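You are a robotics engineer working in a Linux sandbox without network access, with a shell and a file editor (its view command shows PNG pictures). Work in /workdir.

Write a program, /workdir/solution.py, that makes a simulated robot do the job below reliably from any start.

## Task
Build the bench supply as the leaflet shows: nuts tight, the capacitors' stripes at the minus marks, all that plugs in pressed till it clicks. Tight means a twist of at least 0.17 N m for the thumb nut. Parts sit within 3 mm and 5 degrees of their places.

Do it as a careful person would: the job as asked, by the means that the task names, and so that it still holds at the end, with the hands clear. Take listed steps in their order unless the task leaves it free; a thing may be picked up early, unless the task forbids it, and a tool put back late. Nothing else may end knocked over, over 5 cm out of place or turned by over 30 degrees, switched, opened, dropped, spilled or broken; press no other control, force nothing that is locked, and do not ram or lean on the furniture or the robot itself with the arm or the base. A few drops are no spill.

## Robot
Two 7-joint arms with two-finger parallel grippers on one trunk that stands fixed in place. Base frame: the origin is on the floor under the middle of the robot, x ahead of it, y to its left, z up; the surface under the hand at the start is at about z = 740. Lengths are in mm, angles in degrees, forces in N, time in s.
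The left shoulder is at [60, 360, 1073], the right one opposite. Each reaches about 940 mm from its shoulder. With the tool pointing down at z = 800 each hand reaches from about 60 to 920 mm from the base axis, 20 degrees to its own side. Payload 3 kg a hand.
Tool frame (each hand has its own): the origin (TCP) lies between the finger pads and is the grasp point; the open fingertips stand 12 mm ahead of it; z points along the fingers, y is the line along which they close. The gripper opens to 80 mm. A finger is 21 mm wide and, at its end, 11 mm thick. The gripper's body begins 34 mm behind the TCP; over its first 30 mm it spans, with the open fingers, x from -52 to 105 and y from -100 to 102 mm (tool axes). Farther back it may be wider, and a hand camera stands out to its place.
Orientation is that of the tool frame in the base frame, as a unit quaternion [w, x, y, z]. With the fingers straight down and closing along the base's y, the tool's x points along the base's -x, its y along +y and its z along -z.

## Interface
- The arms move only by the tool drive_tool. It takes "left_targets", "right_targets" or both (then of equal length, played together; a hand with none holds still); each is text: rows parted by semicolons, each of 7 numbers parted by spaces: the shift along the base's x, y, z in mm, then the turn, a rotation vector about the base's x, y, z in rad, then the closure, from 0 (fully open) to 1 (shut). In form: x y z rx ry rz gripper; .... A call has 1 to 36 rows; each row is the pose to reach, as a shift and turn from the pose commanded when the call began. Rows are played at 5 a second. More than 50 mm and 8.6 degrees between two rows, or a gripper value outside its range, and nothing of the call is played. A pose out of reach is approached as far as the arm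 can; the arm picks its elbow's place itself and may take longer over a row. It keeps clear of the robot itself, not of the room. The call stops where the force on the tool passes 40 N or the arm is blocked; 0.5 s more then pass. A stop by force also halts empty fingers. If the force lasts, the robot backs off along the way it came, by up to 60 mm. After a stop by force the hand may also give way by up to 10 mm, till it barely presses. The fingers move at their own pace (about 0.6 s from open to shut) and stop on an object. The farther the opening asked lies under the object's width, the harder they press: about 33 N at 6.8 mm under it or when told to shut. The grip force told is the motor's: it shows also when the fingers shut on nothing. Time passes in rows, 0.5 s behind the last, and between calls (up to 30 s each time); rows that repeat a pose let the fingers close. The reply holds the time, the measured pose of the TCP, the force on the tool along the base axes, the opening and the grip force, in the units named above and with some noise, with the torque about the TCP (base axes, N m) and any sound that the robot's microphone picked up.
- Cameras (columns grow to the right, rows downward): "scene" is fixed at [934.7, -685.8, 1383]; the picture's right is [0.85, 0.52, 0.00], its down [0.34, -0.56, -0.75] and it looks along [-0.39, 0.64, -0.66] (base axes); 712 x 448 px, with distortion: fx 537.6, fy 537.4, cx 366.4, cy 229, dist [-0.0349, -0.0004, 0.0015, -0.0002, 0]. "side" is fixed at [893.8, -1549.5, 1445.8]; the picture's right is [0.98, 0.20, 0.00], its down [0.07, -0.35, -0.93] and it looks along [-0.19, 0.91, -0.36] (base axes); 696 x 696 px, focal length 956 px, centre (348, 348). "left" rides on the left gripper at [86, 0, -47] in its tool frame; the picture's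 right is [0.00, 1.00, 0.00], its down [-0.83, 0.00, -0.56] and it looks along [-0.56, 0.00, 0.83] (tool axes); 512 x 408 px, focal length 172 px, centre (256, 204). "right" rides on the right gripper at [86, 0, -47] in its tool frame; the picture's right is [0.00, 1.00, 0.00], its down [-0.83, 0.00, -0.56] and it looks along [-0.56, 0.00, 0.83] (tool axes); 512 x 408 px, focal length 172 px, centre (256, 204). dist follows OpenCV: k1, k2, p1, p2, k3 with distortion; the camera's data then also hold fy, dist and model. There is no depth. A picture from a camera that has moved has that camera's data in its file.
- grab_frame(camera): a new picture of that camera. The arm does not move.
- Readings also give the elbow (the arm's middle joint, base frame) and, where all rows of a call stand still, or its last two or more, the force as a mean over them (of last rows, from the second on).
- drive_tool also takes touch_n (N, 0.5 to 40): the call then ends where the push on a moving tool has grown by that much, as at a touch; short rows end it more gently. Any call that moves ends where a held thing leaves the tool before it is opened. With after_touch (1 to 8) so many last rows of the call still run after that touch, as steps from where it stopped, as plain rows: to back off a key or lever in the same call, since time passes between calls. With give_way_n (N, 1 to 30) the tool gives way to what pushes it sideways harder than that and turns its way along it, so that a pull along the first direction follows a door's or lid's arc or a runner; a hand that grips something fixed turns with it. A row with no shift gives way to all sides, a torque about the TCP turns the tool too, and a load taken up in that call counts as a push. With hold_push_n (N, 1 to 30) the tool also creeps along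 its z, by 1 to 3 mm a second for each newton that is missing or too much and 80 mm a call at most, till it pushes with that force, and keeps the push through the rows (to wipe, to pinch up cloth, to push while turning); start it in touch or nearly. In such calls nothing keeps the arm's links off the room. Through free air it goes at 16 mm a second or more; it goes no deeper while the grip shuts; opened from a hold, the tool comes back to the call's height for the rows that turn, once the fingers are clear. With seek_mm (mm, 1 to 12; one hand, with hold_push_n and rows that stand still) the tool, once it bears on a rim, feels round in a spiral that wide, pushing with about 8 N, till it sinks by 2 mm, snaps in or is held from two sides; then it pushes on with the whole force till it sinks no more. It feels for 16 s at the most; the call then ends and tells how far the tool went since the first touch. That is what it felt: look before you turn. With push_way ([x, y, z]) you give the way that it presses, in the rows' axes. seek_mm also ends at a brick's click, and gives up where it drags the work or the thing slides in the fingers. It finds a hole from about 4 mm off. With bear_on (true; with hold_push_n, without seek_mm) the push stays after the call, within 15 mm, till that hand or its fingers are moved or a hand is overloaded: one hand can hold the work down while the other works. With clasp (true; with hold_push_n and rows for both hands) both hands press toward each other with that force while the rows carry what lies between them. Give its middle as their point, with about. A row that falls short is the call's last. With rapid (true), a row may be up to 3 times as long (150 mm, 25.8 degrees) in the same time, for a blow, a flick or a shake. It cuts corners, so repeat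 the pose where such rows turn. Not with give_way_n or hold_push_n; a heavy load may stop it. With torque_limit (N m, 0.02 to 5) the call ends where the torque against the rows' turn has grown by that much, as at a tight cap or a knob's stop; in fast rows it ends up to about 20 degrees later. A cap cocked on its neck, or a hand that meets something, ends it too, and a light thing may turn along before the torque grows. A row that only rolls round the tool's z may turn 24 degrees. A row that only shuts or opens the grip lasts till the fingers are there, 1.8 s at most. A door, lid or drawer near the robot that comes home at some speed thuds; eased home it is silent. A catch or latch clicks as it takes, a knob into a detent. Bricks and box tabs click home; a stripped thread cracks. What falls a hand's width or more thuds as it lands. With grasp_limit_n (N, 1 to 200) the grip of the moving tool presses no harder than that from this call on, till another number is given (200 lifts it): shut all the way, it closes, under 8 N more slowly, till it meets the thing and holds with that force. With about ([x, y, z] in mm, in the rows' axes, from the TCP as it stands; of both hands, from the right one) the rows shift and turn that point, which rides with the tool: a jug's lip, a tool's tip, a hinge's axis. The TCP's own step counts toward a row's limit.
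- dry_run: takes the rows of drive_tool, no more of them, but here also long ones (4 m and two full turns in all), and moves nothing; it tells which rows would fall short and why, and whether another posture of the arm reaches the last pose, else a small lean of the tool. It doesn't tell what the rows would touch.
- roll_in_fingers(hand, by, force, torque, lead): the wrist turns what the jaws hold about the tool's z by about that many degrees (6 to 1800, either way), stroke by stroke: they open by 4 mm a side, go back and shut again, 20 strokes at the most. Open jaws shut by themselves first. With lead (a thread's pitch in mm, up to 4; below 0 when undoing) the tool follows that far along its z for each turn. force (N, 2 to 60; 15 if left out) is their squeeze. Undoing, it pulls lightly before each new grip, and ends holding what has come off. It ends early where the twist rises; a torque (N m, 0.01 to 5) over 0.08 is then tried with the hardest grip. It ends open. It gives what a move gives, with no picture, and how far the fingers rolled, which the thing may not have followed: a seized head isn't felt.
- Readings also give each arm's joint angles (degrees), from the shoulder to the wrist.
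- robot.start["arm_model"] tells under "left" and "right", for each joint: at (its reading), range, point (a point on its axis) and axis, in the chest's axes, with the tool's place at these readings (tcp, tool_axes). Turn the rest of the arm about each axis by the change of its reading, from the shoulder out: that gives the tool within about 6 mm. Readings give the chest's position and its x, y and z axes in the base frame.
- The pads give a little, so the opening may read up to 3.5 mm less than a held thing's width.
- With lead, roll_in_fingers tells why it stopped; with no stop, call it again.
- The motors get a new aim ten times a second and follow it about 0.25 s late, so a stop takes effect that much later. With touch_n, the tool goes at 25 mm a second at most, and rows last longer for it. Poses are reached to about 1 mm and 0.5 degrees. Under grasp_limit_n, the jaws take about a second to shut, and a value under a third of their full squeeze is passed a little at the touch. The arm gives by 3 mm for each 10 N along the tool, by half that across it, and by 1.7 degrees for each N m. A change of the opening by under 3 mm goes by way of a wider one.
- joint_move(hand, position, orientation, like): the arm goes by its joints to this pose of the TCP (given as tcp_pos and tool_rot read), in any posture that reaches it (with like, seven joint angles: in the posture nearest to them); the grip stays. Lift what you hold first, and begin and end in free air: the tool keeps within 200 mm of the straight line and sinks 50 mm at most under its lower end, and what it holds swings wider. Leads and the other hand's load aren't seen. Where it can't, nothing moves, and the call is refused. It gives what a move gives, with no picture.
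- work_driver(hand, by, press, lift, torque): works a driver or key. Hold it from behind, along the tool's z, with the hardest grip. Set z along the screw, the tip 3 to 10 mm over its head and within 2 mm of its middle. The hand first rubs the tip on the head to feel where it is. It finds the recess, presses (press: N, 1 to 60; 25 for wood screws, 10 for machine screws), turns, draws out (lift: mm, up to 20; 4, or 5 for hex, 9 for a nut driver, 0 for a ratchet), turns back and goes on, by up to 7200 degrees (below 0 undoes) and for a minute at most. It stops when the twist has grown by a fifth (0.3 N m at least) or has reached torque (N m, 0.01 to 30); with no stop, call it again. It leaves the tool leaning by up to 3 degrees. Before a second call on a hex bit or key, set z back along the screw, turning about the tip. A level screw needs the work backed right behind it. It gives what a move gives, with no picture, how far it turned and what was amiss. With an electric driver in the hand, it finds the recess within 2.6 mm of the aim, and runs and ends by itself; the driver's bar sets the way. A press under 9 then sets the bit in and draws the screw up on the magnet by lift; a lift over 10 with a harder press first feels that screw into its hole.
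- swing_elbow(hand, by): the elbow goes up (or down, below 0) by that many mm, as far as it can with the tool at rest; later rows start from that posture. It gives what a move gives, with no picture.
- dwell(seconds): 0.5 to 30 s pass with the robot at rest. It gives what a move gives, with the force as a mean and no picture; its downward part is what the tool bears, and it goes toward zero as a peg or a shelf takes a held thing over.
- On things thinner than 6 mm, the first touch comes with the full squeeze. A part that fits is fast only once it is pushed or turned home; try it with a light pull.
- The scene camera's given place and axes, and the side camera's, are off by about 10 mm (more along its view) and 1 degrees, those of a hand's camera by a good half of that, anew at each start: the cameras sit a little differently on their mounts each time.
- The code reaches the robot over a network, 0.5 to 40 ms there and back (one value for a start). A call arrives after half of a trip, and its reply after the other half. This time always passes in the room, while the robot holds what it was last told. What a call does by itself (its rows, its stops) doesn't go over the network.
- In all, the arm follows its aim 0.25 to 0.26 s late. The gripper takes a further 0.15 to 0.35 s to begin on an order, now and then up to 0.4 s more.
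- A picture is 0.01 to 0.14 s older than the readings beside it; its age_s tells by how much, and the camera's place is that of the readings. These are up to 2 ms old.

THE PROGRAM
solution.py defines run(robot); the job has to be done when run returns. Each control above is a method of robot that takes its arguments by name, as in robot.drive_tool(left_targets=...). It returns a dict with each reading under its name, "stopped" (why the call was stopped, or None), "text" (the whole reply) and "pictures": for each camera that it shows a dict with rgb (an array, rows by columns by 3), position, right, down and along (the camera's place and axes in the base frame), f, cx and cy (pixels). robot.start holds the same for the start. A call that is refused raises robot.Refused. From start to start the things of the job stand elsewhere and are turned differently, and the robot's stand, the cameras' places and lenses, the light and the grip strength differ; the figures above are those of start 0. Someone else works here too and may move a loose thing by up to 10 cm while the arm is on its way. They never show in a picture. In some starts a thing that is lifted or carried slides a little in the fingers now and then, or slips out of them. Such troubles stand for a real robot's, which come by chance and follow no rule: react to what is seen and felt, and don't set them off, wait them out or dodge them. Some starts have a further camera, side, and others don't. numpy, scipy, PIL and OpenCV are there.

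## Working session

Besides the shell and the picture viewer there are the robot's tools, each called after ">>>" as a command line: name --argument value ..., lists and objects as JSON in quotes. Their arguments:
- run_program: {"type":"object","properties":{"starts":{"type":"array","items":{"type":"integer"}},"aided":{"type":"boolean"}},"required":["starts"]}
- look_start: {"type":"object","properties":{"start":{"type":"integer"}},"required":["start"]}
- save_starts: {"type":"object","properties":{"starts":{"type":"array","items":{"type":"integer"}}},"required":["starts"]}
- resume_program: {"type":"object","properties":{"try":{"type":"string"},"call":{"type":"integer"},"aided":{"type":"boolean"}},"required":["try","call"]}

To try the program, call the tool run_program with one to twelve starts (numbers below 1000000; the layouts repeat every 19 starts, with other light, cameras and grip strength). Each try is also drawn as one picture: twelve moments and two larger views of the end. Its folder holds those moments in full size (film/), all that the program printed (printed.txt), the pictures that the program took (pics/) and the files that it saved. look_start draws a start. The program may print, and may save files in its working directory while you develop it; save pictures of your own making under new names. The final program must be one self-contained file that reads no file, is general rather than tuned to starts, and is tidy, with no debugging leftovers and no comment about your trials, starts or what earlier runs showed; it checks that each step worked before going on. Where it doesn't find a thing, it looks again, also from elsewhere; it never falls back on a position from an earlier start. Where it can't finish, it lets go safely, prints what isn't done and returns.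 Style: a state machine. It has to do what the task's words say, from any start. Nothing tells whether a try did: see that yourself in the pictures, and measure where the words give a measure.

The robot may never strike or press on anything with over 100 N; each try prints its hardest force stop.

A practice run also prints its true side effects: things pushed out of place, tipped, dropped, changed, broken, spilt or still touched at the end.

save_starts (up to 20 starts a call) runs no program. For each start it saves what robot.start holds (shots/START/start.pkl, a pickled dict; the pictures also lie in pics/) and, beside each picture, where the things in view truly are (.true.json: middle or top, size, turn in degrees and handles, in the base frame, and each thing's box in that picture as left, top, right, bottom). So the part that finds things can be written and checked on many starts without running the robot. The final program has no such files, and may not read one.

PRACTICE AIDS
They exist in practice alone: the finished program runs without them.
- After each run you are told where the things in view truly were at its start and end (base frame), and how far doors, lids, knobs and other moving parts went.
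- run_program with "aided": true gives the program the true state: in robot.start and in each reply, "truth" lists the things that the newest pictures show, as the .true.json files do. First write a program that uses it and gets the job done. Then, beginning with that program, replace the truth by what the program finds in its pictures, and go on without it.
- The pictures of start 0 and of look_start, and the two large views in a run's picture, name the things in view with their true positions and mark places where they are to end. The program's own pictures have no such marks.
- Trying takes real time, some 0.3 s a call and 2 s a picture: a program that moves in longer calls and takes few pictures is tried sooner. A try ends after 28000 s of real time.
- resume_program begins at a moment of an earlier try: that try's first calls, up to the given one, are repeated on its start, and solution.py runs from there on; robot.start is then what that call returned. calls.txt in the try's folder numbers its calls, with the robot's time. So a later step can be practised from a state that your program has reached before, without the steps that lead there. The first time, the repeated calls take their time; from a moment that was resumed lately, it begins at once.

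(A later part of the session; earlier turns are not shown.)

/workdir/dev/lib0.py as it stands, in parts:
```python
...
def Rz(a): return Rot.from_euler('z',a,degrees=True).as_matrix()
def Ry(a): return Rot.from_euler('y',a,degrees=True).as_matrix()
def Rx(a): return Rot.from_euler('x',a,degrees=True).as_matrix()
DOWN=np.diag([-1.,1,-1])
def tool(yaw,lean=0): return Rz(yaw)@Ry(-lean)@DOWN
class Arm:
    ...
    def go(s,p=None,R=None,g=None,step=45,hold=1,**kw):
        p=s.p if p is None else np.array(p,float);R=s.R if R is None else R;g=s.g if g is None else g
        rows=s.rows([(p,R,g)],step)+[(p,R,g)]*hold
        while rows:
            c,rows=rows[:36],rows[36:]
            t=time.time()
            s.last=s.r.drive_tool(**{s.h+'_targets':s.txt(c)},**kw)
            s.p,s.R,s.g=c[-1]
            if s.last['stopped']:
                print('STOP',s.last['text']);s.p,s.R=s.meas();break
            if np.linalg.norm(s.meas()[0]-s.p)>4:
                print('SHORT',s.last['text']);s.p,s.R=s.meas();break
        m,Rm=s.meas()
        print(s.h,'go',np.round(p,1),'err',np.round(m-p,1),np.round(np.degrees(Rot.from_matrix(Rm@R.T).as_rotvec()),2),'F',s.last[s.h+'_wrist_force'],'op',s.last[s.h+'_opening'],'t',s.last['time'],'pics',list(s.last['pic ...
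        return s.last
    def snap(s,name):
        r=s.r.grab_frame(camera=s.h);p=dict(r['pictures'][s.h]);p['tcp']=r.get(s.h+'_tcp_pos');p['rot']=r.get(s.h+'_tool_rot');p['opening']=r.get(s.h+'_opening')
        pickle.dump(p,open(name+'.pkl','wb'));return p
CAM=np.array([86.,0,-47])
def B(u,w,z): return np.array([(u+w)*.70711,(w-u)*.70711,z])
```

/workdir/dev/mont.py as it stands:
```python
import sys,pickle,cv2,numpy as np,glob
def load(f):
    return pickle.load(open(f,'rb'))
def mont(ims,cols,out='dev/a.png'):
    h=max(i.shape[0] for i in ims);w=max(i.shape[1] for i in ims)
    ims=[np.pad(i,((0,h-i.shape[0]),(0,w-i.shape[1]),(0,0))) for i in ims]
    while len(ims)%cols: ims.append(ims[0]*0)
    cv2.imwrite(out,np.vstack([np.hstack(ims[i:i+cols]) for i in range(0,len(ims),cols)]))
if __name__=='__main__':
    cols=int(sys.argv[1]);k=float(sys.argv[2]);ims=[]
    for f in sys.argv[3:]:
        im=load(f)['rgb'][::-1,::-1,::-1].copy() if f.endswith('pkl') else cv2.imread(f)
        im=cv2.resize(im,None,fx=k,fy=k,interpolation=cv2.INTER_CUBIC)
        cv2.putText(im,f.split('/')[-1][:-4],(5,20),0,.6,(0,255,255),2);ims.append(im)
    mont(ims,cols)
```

View /workdir/dev/a.png

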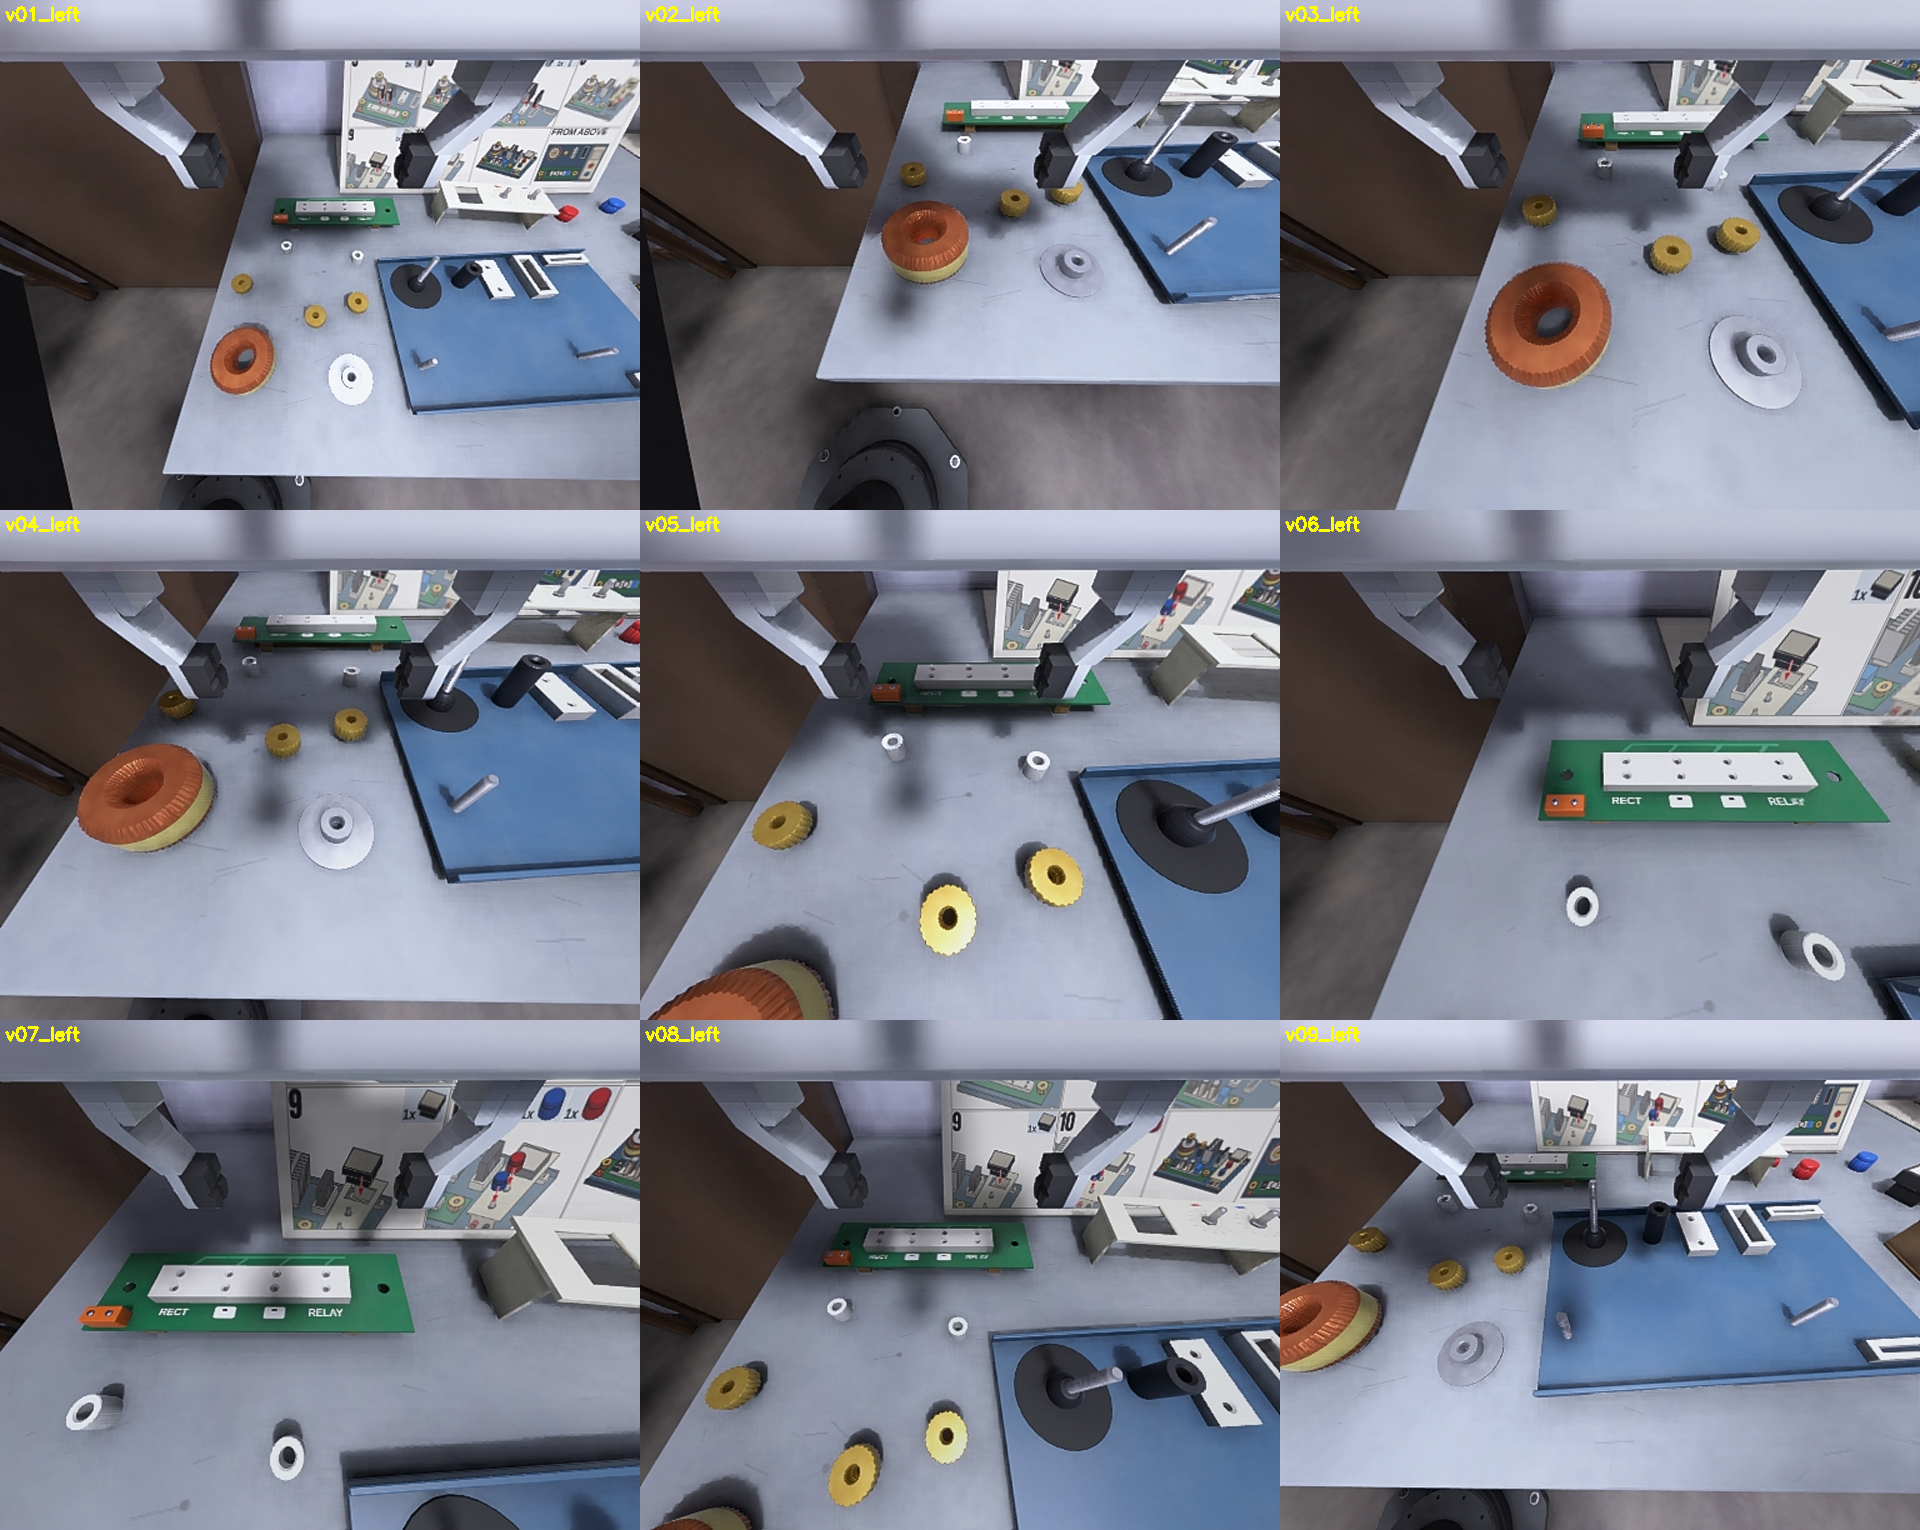

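```bash
cd /workdir; python3 dev/mont.py 3 1.25 runs/004_start1/v1[0-6]*.pkl runs/004_start1/v19*.pkl runs/004_start1/v20*.pkl; cp dev/a.png dev/b.png;  python3 dev/mont.py 3 1.25 runs/004_start1/v2[3-9]*.pkl runs/004_start1/v32*.pkl runs/004_start1/v33*.pkl; grep -A22 SHORT runs/004_start0/printed.txt | tail -8 | cut -c1-300
```

```text
right_joint angles: [16.3, 76.7, -1.4, 26.9, 1.4, 76.3, -29.3]
right_elbow: [374.6, -270.4, 1065.8]
right hand out of reach, approached as far as the arm can: row 4 (row 4: the arm is stretched; short by 31.0 mm and 0.0 degrees)
right joints allow a turn about the tool's z of: [150.0, -180.0]
chest position: [-0.1, -0.1, 1072.9]
chest axes: [[1.0, -0.0001, 0.0001], [0.0001, 1.0, -0.0001], [-0.0001, 0.0001, 1.0]]
right go [ 888.1 -215.   848. ] err [-51.7  76.9   0.5] [ 0.04 -0.11 -0.08] F [-0.2, -0.3, 1.4] op 79.7 t 69.9 pics [] 1.31
right go [ 704.3 -209.3  848. ] err [0.6 0.4 0.5] [ 0.26  0.02 -0.03] F [1.0, 0.5, -0.4] op 79.7 t 73.2 pics [] 1.69
```

View /workdir/dev/b.png

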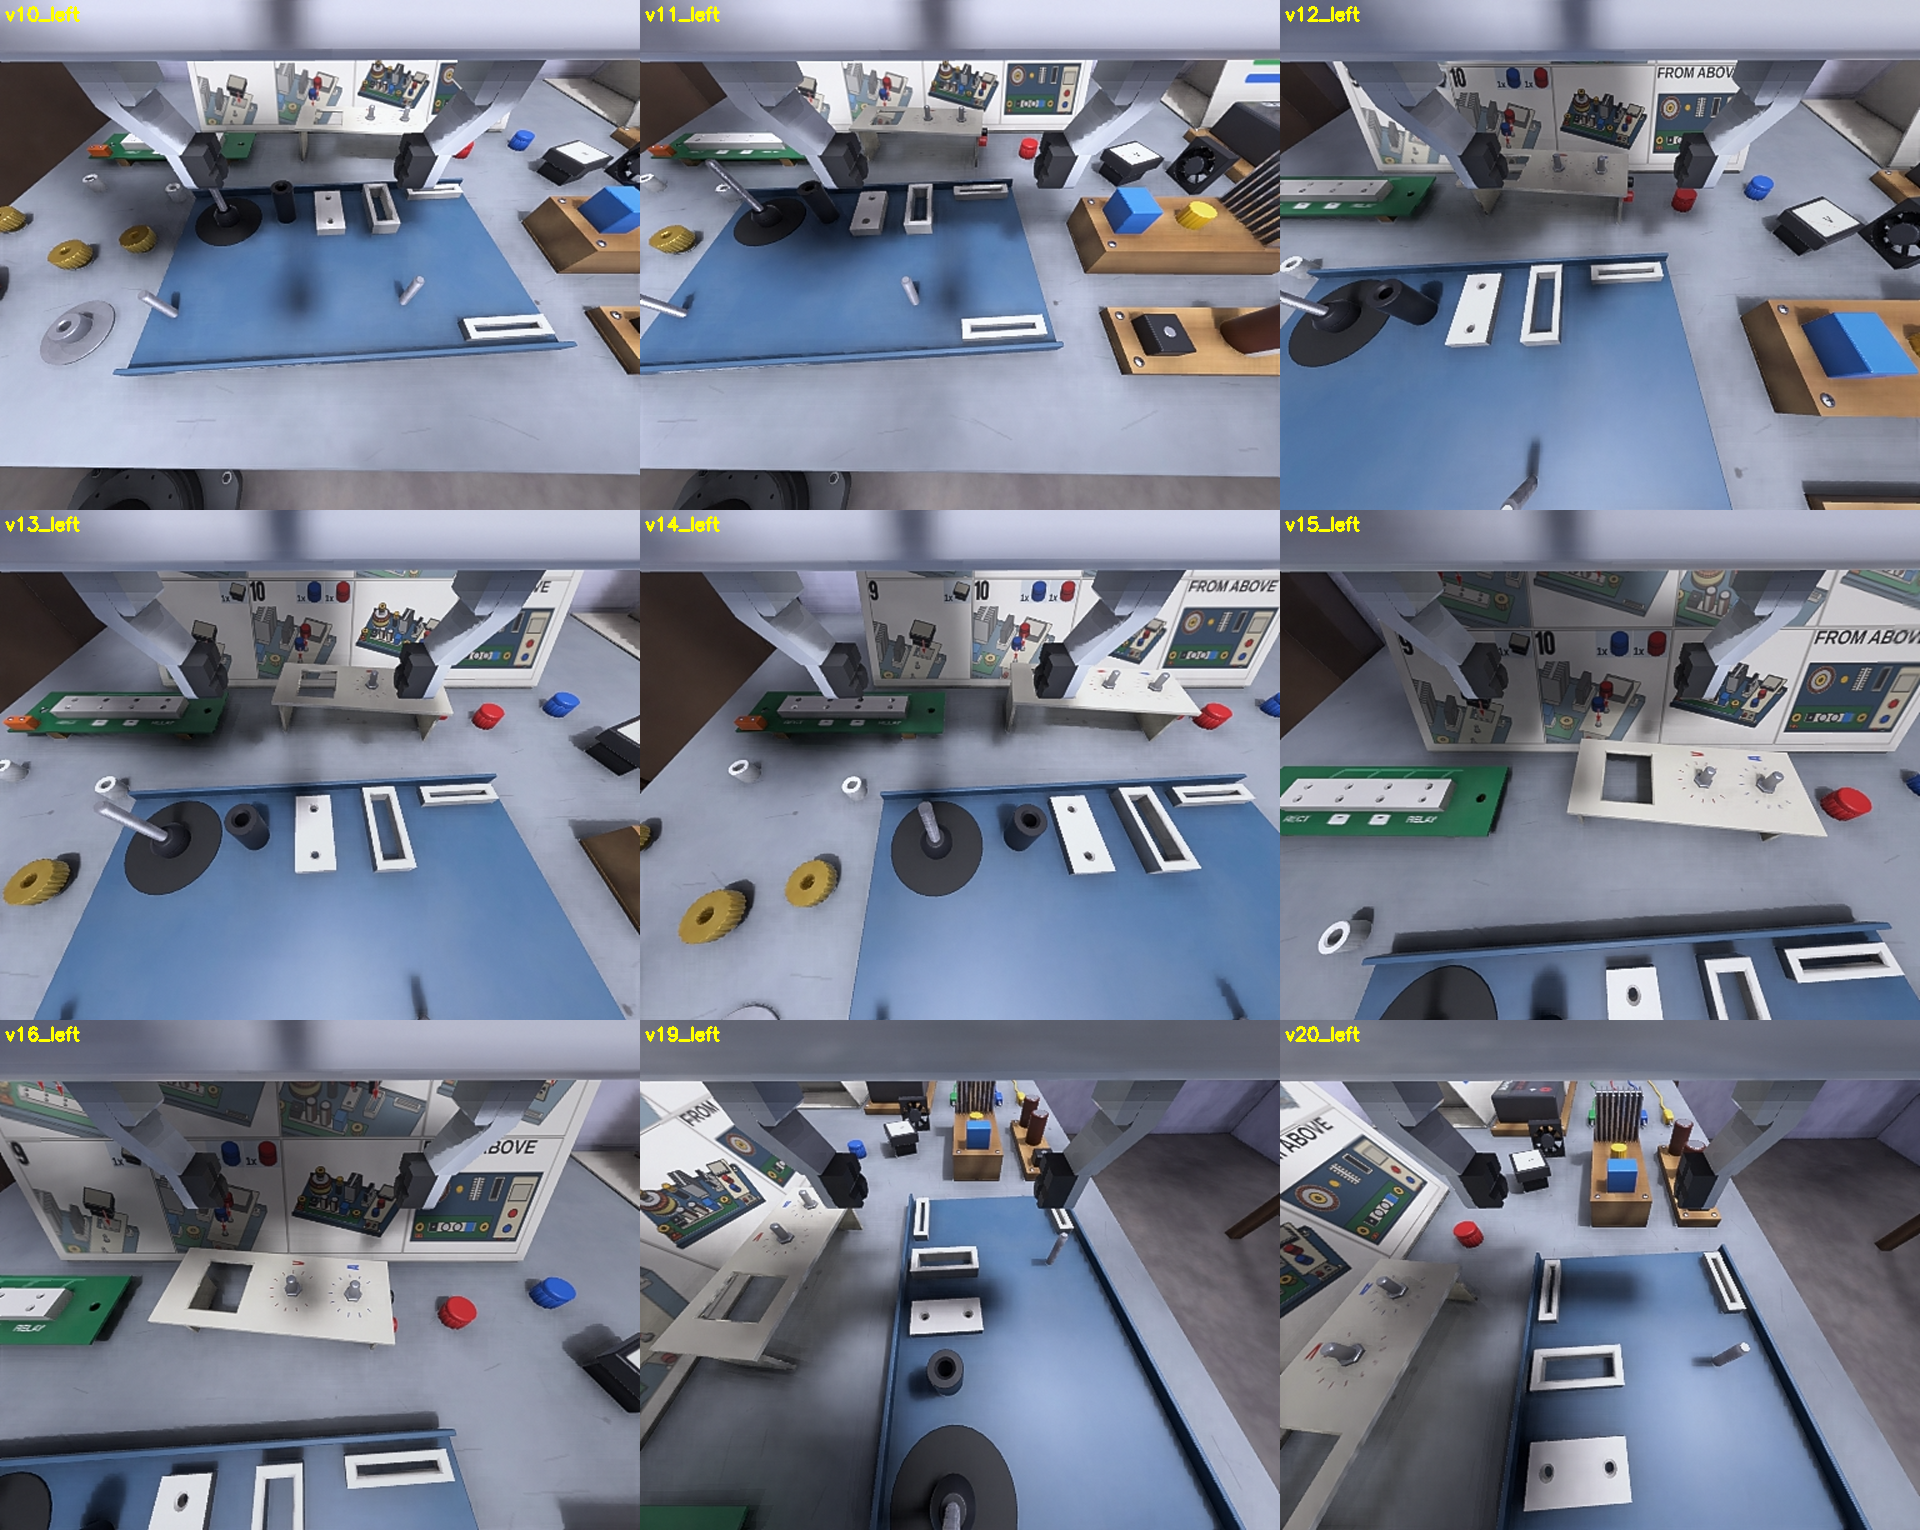

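View /workdir/dev/a.png

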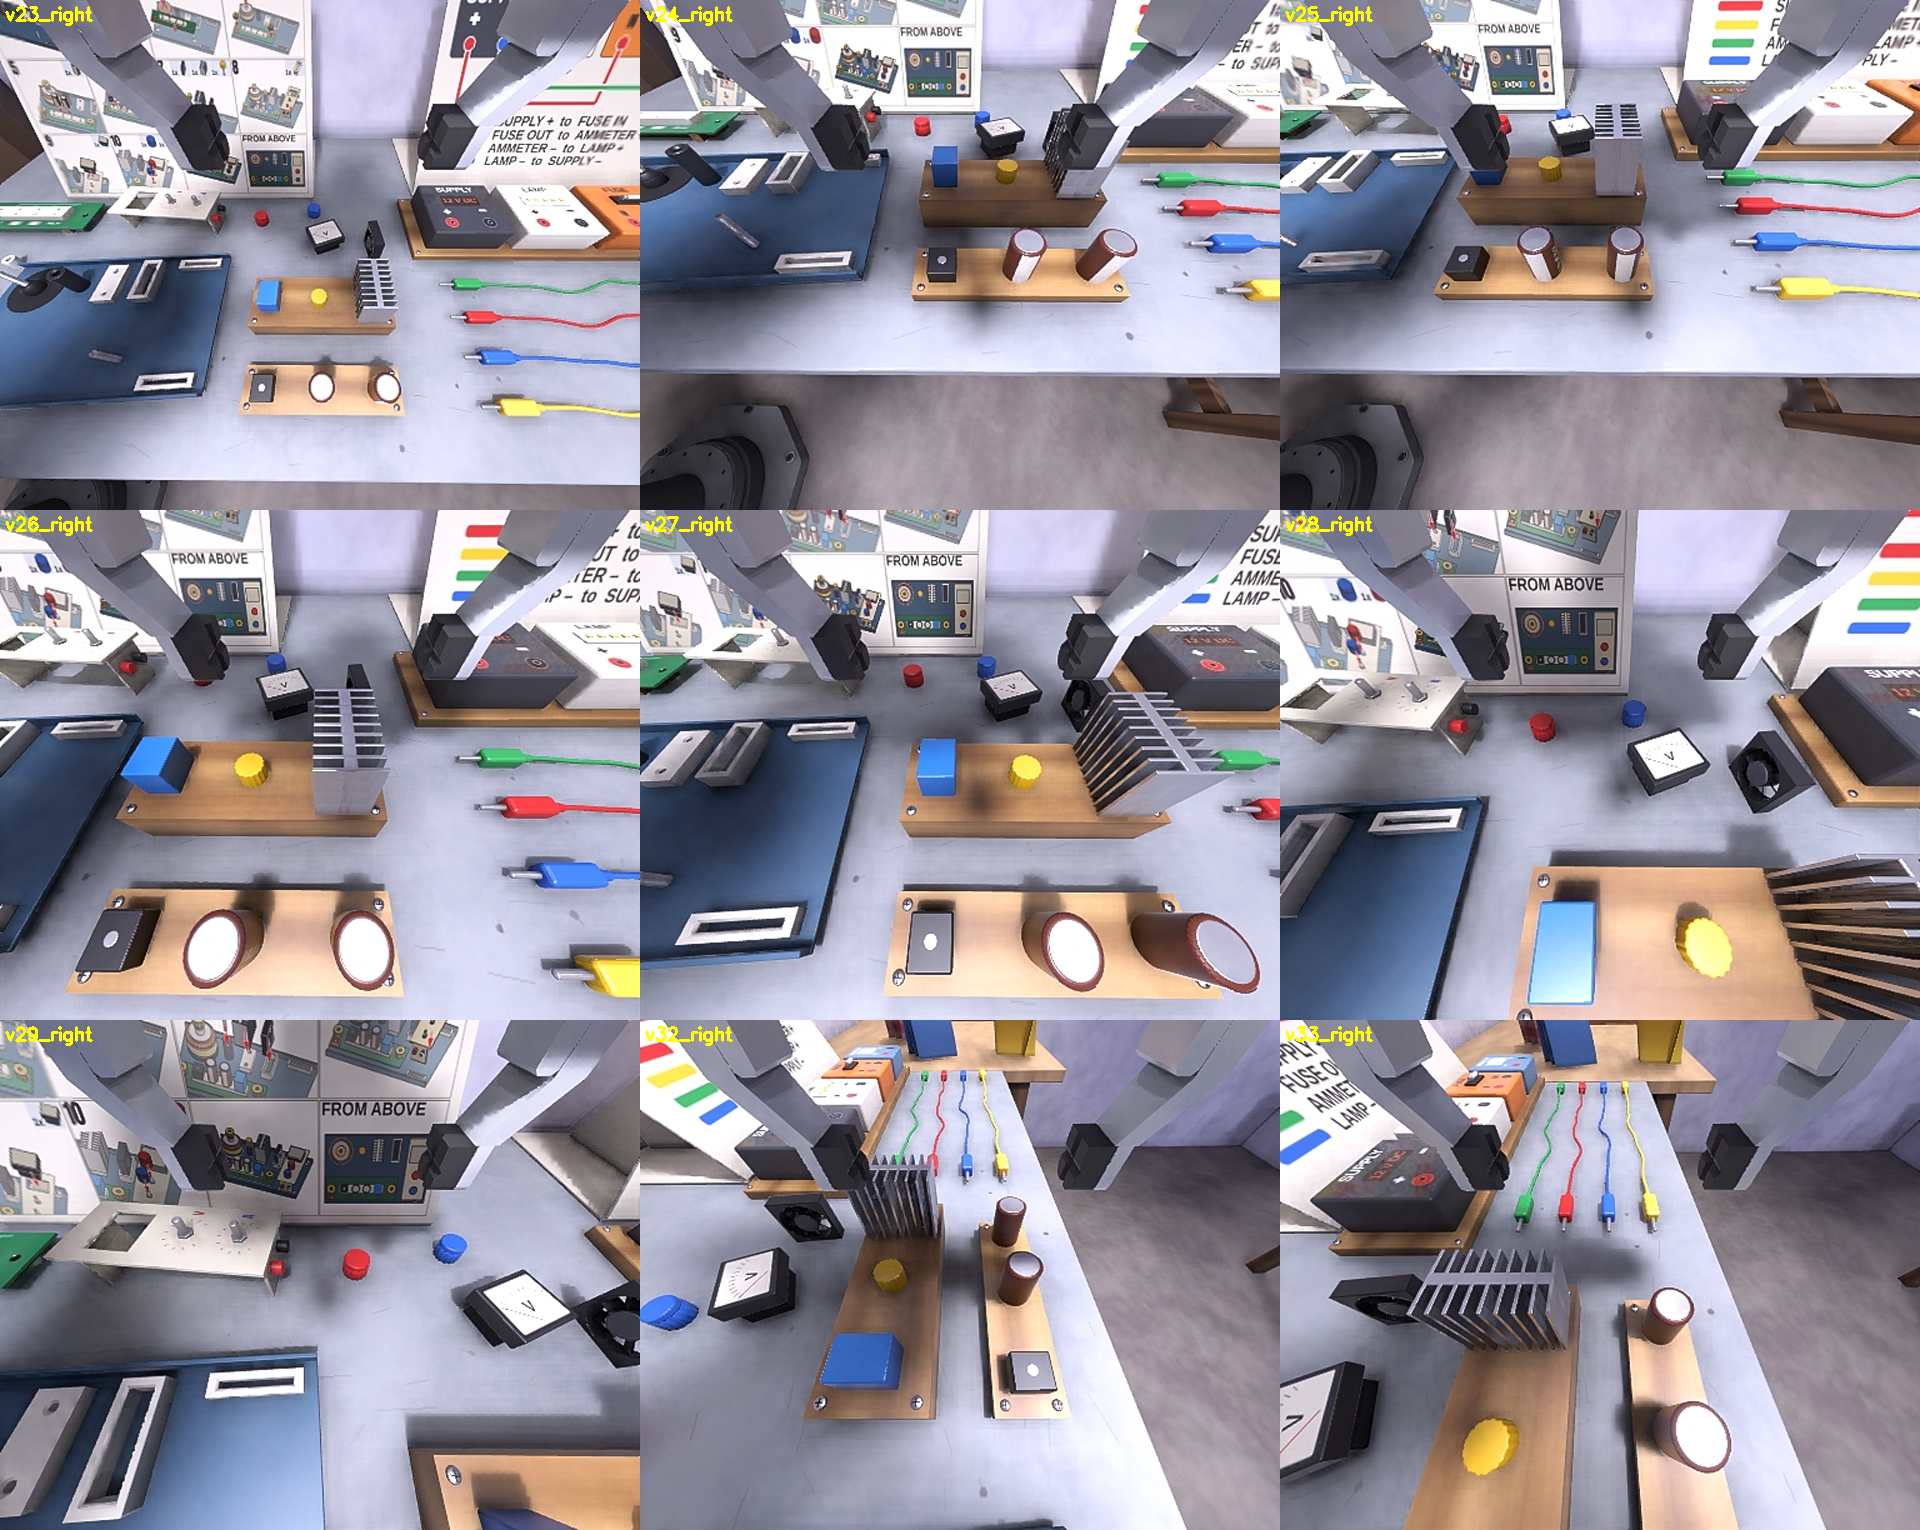

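```bash
cd /workdir; cat > dev/ba.py <<'E'
import sys,glob,pickle,cv2,numpy as np,itertools
from scipy.spatial.transform import Rotation as Rot
from scipy.optimize import least_squares
def views(d,h):
    V=[pickle.load(open(f,'rb')) for f in sorted(glob.glob(f'{d}/v*_{h}.pkl'))]
    for v in V: v['R']=np.stack([v['right'],v['down'],v['along']],1);U,_,W=np.linalg.svd(v['R']);v['R']=U@W
    return V
def cam(v,x):
    return v['position']+v['R']@x[:3], v['R']@Rot.from_rotvec(x[3:6]).as_matrix(), v['f']*(1+x[6])
def calib(V,free_f=True):
    sift=cv2.SIFT_create(contrastThreshold=0.02,enable_precise_upscale=True);F=[]
    st=np.stack([cv2.cvtColor(v['rgb'],cv2.COLOR_RGB2GRAY) for v in V]).astype(float)
    m=np.full(st.shape[1:],255,np.uint8);m[250:,:200]=0;m[250:,320:]=0;m[350:]=0;m[250:280,:90]=255
    for v,g in zip(V,st):
        k,d=sift.detectAndCompute(g.astype(np.uint8),m);F.append((np.array([p.pt for p in k]),np.sqrt(d/d.sum(1,keepdims=True))))
    I=[];J=[];A=[];Bb=[]
    bf=cv2.BFMatcher()
    for i,j in itertools.combinations(range(len(V)),2):
        for a,b in bf.knnMatch(F[i][1],F[j][1],k=2):
            if a.distance<0.7*b.distance: I.append(i);J.append(j);A.append(F[i][0][a.queryIdx]);Bb.append(F[j][0][a.trainIdx])
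    I,J,A,Bb=map(np.array,(I,J,A,Bb))
    def res(x,sel,pts=False):
        C=[cam(v,x) for v in V];O=np.array([c[0] for c in C]);R=np.array([c[1] for c in C]);f=C[0][2]
        def ray(i,p):
            q=(p-[256+x[7],204+x[8]])/f
            q=q*(1+x[9]*(q**2).sum(1,keepdims=True))
            d=np.einsum('nij,nj->ni',R[i],np.c_[q,np.ones(len(p))]);return d/np.linalg.norm(d,axis=1,keepdims=True)
        a=ray(I[sel],A[sel]);b=ray(J[sel],Bb[sel]);t=O[J[sel]]-O[I[sel]]
        n=np.cross(a,b);nn=np.linalg.norm(n,axis=1)
        sa=(np.cross(t,b)*n).sum(1)/nn**2;sb=(np.cross(t,a)*n).sum(1)/nn**2
        e=(t*n).sum(1)/np.sqrt((np.cross(t,a)**2).sum(1)+(np.cross(t,b)**2).sum(1))*f
        if pts: return e,O[I[sel]]+a*sa[:,None],sa,sb
        return e
    x=np.zeros(10);al=np.ones(len(I),bool)
    pri=np.array([6,6,6,.02,.02,.02,.02 if free_f else 1e-6,3,3,.02 if free_f else 1e-6])
    for th in (8,3,1.5,.8,.6):
        e,P,sa,sb=res(x,al,True);sel=(abs(e)<th)&(sa>50)&(sb>50)&(sa<1500)
        r=least_squares(lambda x:np.r_[res(x,sel),x/pri*.2],x,loss='soft_l1',f_scale=th/4,x_scale=pri);x=r.x
    sd=np.sqrt(np.diag(np.linalg.inv(r.jac.T@r.jac)))*.2
    print(sel.sum(),len(I),'rms',res(x,sel).std().round(3),'x',x[:3].round(2),np.degrees(x[3:6]).round(3),x[6:].round(4),'sd',sd[:3].round(2),np.degrees(sd[3:6]).round(3),sd[6:].round(4))
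    return x
if __name__=='__main__':
    for d in sys.argv[1:]:
        for h in ('left','right'):
            V=views(d,h);calib(V);calib(V,False)
E
python3 dev/ba.py runs/004_start0 runs/004_start1 runs/004_start2; python3 - <<'E'
import pickle,glob,numpy as np,sys
sys.path.insert(0,'/workdir/dev')
from lib0 import *
import json
print(open('/workdir/runs/004_start1/pics/012_left.json').read() if glob.glob('/workdir/runs/004_start1/pics/012_left.json') else glob.glob('/workdir/runs/004_start1/pics/01*json'))
p=pickle.load(open('/workdir/runs/004_start1/v05_left.pkl','rb'));print({k:v for k,v in p.items() if k!='rgb'})
E
```

```text
720 1491 rms 0.218 x [-1.26  0.7  -1.1 ] [-0.349  0.644  0.561] [-1.400e-03 -6.954e-01 -8.540e-02 -2.000e-04] sd [0.12 3.36 4.95] [0.057 0.034 0.015] [0.0011 0.1355 0.2093 0.0006]
719 1491 rms 0.217 x [-1.23  0.66 -1.29] [-0.371  0.637  0.559] [-0.     -0.6988 -0.0801  0.    ] sd [0.12 3.39 4.99] [0.053 0.034 0.015] [0.     0.1371 0.2054 0.    ]
475 1000 rms 0.248 x [-3.7   7.57 -0.72] [-0.509 -0.408  0.24 ] [ 1.3000e-03 -9.7560e-01 -1.5161e+00 -5.0000e-04] sd [0.15 3.71 5.46] [0.08  0.056 0.029] [0.0015 0.2063 0.321  0.0009]
475 1000 rms 0.247 x [-3.64  7.49 -0.07] [-0.44  -0.422  0.234] [ 0.     -0.9382 -1.7083 -0.    ] sd [0.14 3.68 5.41] [0.067 0.053 0.028] [0.     0.2014 0.2894 0.    ]
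1052 2084 rms 0.209 x [-5.76  2.64 -3.9 ] [-0.294  0.48  -0.19 ] [-0.0011 -0.217  -0.4051 -0.0005] sd [0.12 4.61 6.82] [0.046 0.029 0.014] [0.001  0.1247 0.1632 0.0005]
1052 2084 rms 0.209 x [-5.75  2.82 -4.3 ] [-0.312  0.47  -0.189] [-0.     -0.2434 -0.3848 -0.    ] sd [0.12 4.82 7.12] [0.04  0.029 0.014] [0.     0.1234 0.1574 0.    ]
544 1199 rms 0.247 x [1.08 4.25 1.02] [-0.438  0.158  0.01 ] [ 0.0012 -0.7256 -0.7418 -0.0012] sd [0.13 3.53 5.16] [0.073 0.043 0.026] [0.0016 0.1685 0.2701 0.0008]
545 1199 rms 0.248 x [ 1.11  5.33 -0.22] [-0.411  0.162  0.006] [ 0.     -0.6705 -0.8006 -0.    ] sd [0.12 3.47 5.09] [0.066 0.043 0.025] [0.     0.1692 0.2556 0.    ]
1472 2805 rms 0.208 x [-1.19 -2.08 -4.16] [-0.673 -0.488  0.399] [-1.200e-03 -5.842e-01 -9.649e-01  3.000e-04] sd [0.11 3.91 5.79] [0.041 0.023 0.011] [0.0008 0.1047 0.1377 0.0004]
1473 2805 rms 0.209 x [-1.15 -2.23 -4.25] [-0.707 -0.496  0.4  ] [-0.     -0.5902 -0.8911  0.    ] sd [0.1  3.96 5.87] [0.034 0.023 0.011] [0.     0.1048 0.1306 0.    ]
1086 1989 rms 0.217 x [-0.42 -4.21  6.55] [-0.116  0.286  0.175] [ 1.600e-03 -4.508e-01  1.520e-02  2.000e-04] sd [0.11 5.13 7.49] [0.055 0.032 0.018] [0.0011 0.1412 0.223  0.0006]
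1085 1989 rms 0.217 x [-0.38 -2.99  5.  ] [-0.073  0.286  0.172] [ 0.     -0.4238 -0.0982  0.    ] sd [0.11 4.39 6.44] [0.046 0.032 0.018] [0.     0.1399 0.2079 0.    ]
{"position": [389.0, 34.3, 980.1], "right": [-0.7085, 0.7057, 0.0021], "down": [0.5852, 0.5858, 0.5607], "along": [0.3944, 0.3985, -0.828], "f": 172.1, "cx": 256.0, "cy": 204.0, "age_s": 0.081}
{'position': array([444.7,  92. , 858.6]), 'right': array([-0.7085,  0.7057,  0.0013]), 'down': array([0.5852, 0.5866, 0.56  ]), 'along': array([ 0.3943,  0.3975, -0.8285]), 'f': 172.1, 'cx': 256.0, 'cy': 204.0, 'age_s': 0.093, 'tcp': None, 'rot': None, 'opening': None}
```

```bash
cd /workdir; python3 - <<'E'
s=open('dev/lib0.py').read()
s=s.replace("""        print(s.h,'go'""","""        log(s.h,'go'""").replace("print('STOP',s.last['text'])","print('STOP',s.last['stopped']);log(s.last['text'])").replace("print('SHORT',s.last['text'])","print('SHORT',s.h,p);log(s.last['text'])")
s=s.replace("p['tcp']=r.get(s.h+'_tcp_pos');p['rot']=r.get(s.h+'_tool_rot');p['opening']=r.get(s.h+'_opening')","p['tcp']=s.last.get(s.h+'_tcp_pos');p['rot']=s.last.get(s.h+'_tool_rot');p['opening']=s.last.get(s.h+'_opening')")
s+='''
def log(*a): print(*a,file=open('log.txt','a'))
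def slack(h,p,R):
    d=p-207*R[:,2]-[60,360 if h=='left' else -360,1073];a=d@R[:,2];r=np.linalg.norm(d-a*R[:,2]);return 719-np.hypot(r-88,a)
def camtool(yaw,lean=0,roll=0): return Rz(45+yaw)@Ry(-lean)@Rx(roll)@DOWN
'''
open('dev/lib0.py','w').write(s)
E
cat > dev/e3.py <<'E'
LV=[(260,290,1000,0,0,0),(230,300,890,0,0,0),(280,420,900,0,0,0),(330,300,930,0,25,0),(400,470,960,0,-25,0),(470,440,930,0,0,0),(470,300,930,0,0,0),(330,380,930,-90,0,0),(330,480,930,-120,0,0),(200,400,930,-60,0,0)]
RV=[(700,300,1000,0,0,0),(720,250,920,0,0,0),(700,400,930,0,0,0),(640,300,950,0,25,0),(600,460,960,0,-15,0),(500,330,930,0,0,0),(600,330,930,60,0,0),(680,440,930,-90,0,0),(660,470,930,-130,0,0),(760,400,930,-50,15,0)]
def run(robot):
    L=Arm(robot,'left');Rr=Arm(robot,'right')
    n=[0]
    def look(arm,u,w,z,yaw,lean=0,roll=0):
        R=camtool(yaw,lean,roll);p=B(u,w,z)-R@CAM
        arm.go(p,R,step=45)
        n[0]+=1;arm.snap('v%02d_%s'%(n[0],arm.h))
    Rr.go([500,-450,1050],tool(0))
    for a in LV: look(L,*a)
    L.go([400,250,1000],tool(0));L.go([350,400,1050],tool(0))
    for a in RV: look(Rr,*a)
E
cat dev/lib0.py dev/e3.py > solution.py; python3 - <<'E'
exec(open('/workdir/solution.py').read())
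for h,V in (('left',LV),('right',RV)):
    for u,w,z,*a in V:
        R=camtool(*a);p=B(u,w,z)-R@CAM;print(h,(u,w,z,*a),p.round(),round(slack(h,p,R)))
E
```

```text
left (260, 290, 1000, 0, 0, 0) [450.  82. 953.] 319
left (230, 300, 890, 0, 0, 0) [436. 110. 843.] 355
left (280, 420, 900, 0, 0, 0) [556. 160. 853.] 272
left (330, 300, 930, 0, 25, 0) [515.  48. 924.] 263
left (400, 470, 960, 0, -25, 0) [656.  91. 881.] 115
left (470, 440, 930, 0, 0, 0) [704.  40. 883.] 87
left (470, 300, 930, 0, 0, 0) [605. -59. 883.] 119
left (330, 380, 930, -90, 0, 0) [563. -25. 883.] 173
left (330, 480, 930, -120, 0, 0) [595.  23. 883.] 174
left (200, 400, 930, -60, 0, 0) [507. 119. 883.] 299
right (700, 300, 1000, 0, 0, 0) [ 768. -222.  953.] 80
right (720, 250, 920, 0, 0, 0) [ 747. -272.  873.] 115
right (700, 400, 930, 0, 0, 0) [ 839. -151.  883.] 1
right (640, 300, 950, 0, 25, 0) [ 734. -171.  944.] 176
right (600, 460, 960, 0, -15, 0) [800. -49. 892.] -49
right (500, 330, 930, 0, 0, 0) [648. -59. 883.] 147
right (600, 330, 930, 60, 0, 0) [ 635. -108.  883.] 179
right (680, 440, 930, -90, 0, 0) [ 853. -231.  883.] 4
right (660, 470, 930, -130, 0, 0) [ 807. -220.  883.] 47
right (760, 400, 930, -50, 15, 0) [ 915. -263.  907.] -4
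```

```bash
cd /workdir; sed -i 's/^RV=.*/RV=[(700,300,1000,0,0,0),(720,250,920,0,0,0),(690,390,930,0,8,0),(640,300,950,0,25,0),(540,400,960,0,-15,0),(500,330,930,0,0,0),(600,330,930,60,0,0),(660,430,930,-90,0,0),(660,470,930,-130,0,0),(700,430,930,-50,15,0)]/' dev/e3.py; cat dev/lib0.py dev/e3.py > solution.py; python3 - <<'E'
exec(open('/workdir/solution.py').read())
for h,V in (('right',RV),):
    for u,w,z,*a in V:
        R=camtool(*a);p=B(u,w,z)-R@CAM;print(h,(u,w,z,*a),p.round(),round(slack(h,p,R)))
E
```

```text
right (700, 300, 1000, 0, 0, 0) [ 768. -222.  953.] 80
right (720, 250, 920, 0, 0, 0) [ 747. -272.  873.] 115
right (690, 390, 930, 0, 8, 0) [ 829. -147.  895.] 34
right (640, 300, 950, 0, 25, 0) [ 734. -171.  944.] 176
right (540, 400, 960, 0, -15, 0) [715. -49. 892.] 27
right (500, 330, 930, 0, 0, 0) [648. -59. 883.] 147
right (600, 330, 930, 60, 0, 0) [ 635. -108.  883.] 179
right (660, 430, 930, -90, 0, 0) [ 832. -223.  883.] 23
right (660, 470, 930, -130, 0, 0) [ 807. -220.  883.] 47
right (700, 430, 930, -50, 15, 0) [ 894. -199.  907.] 6
```

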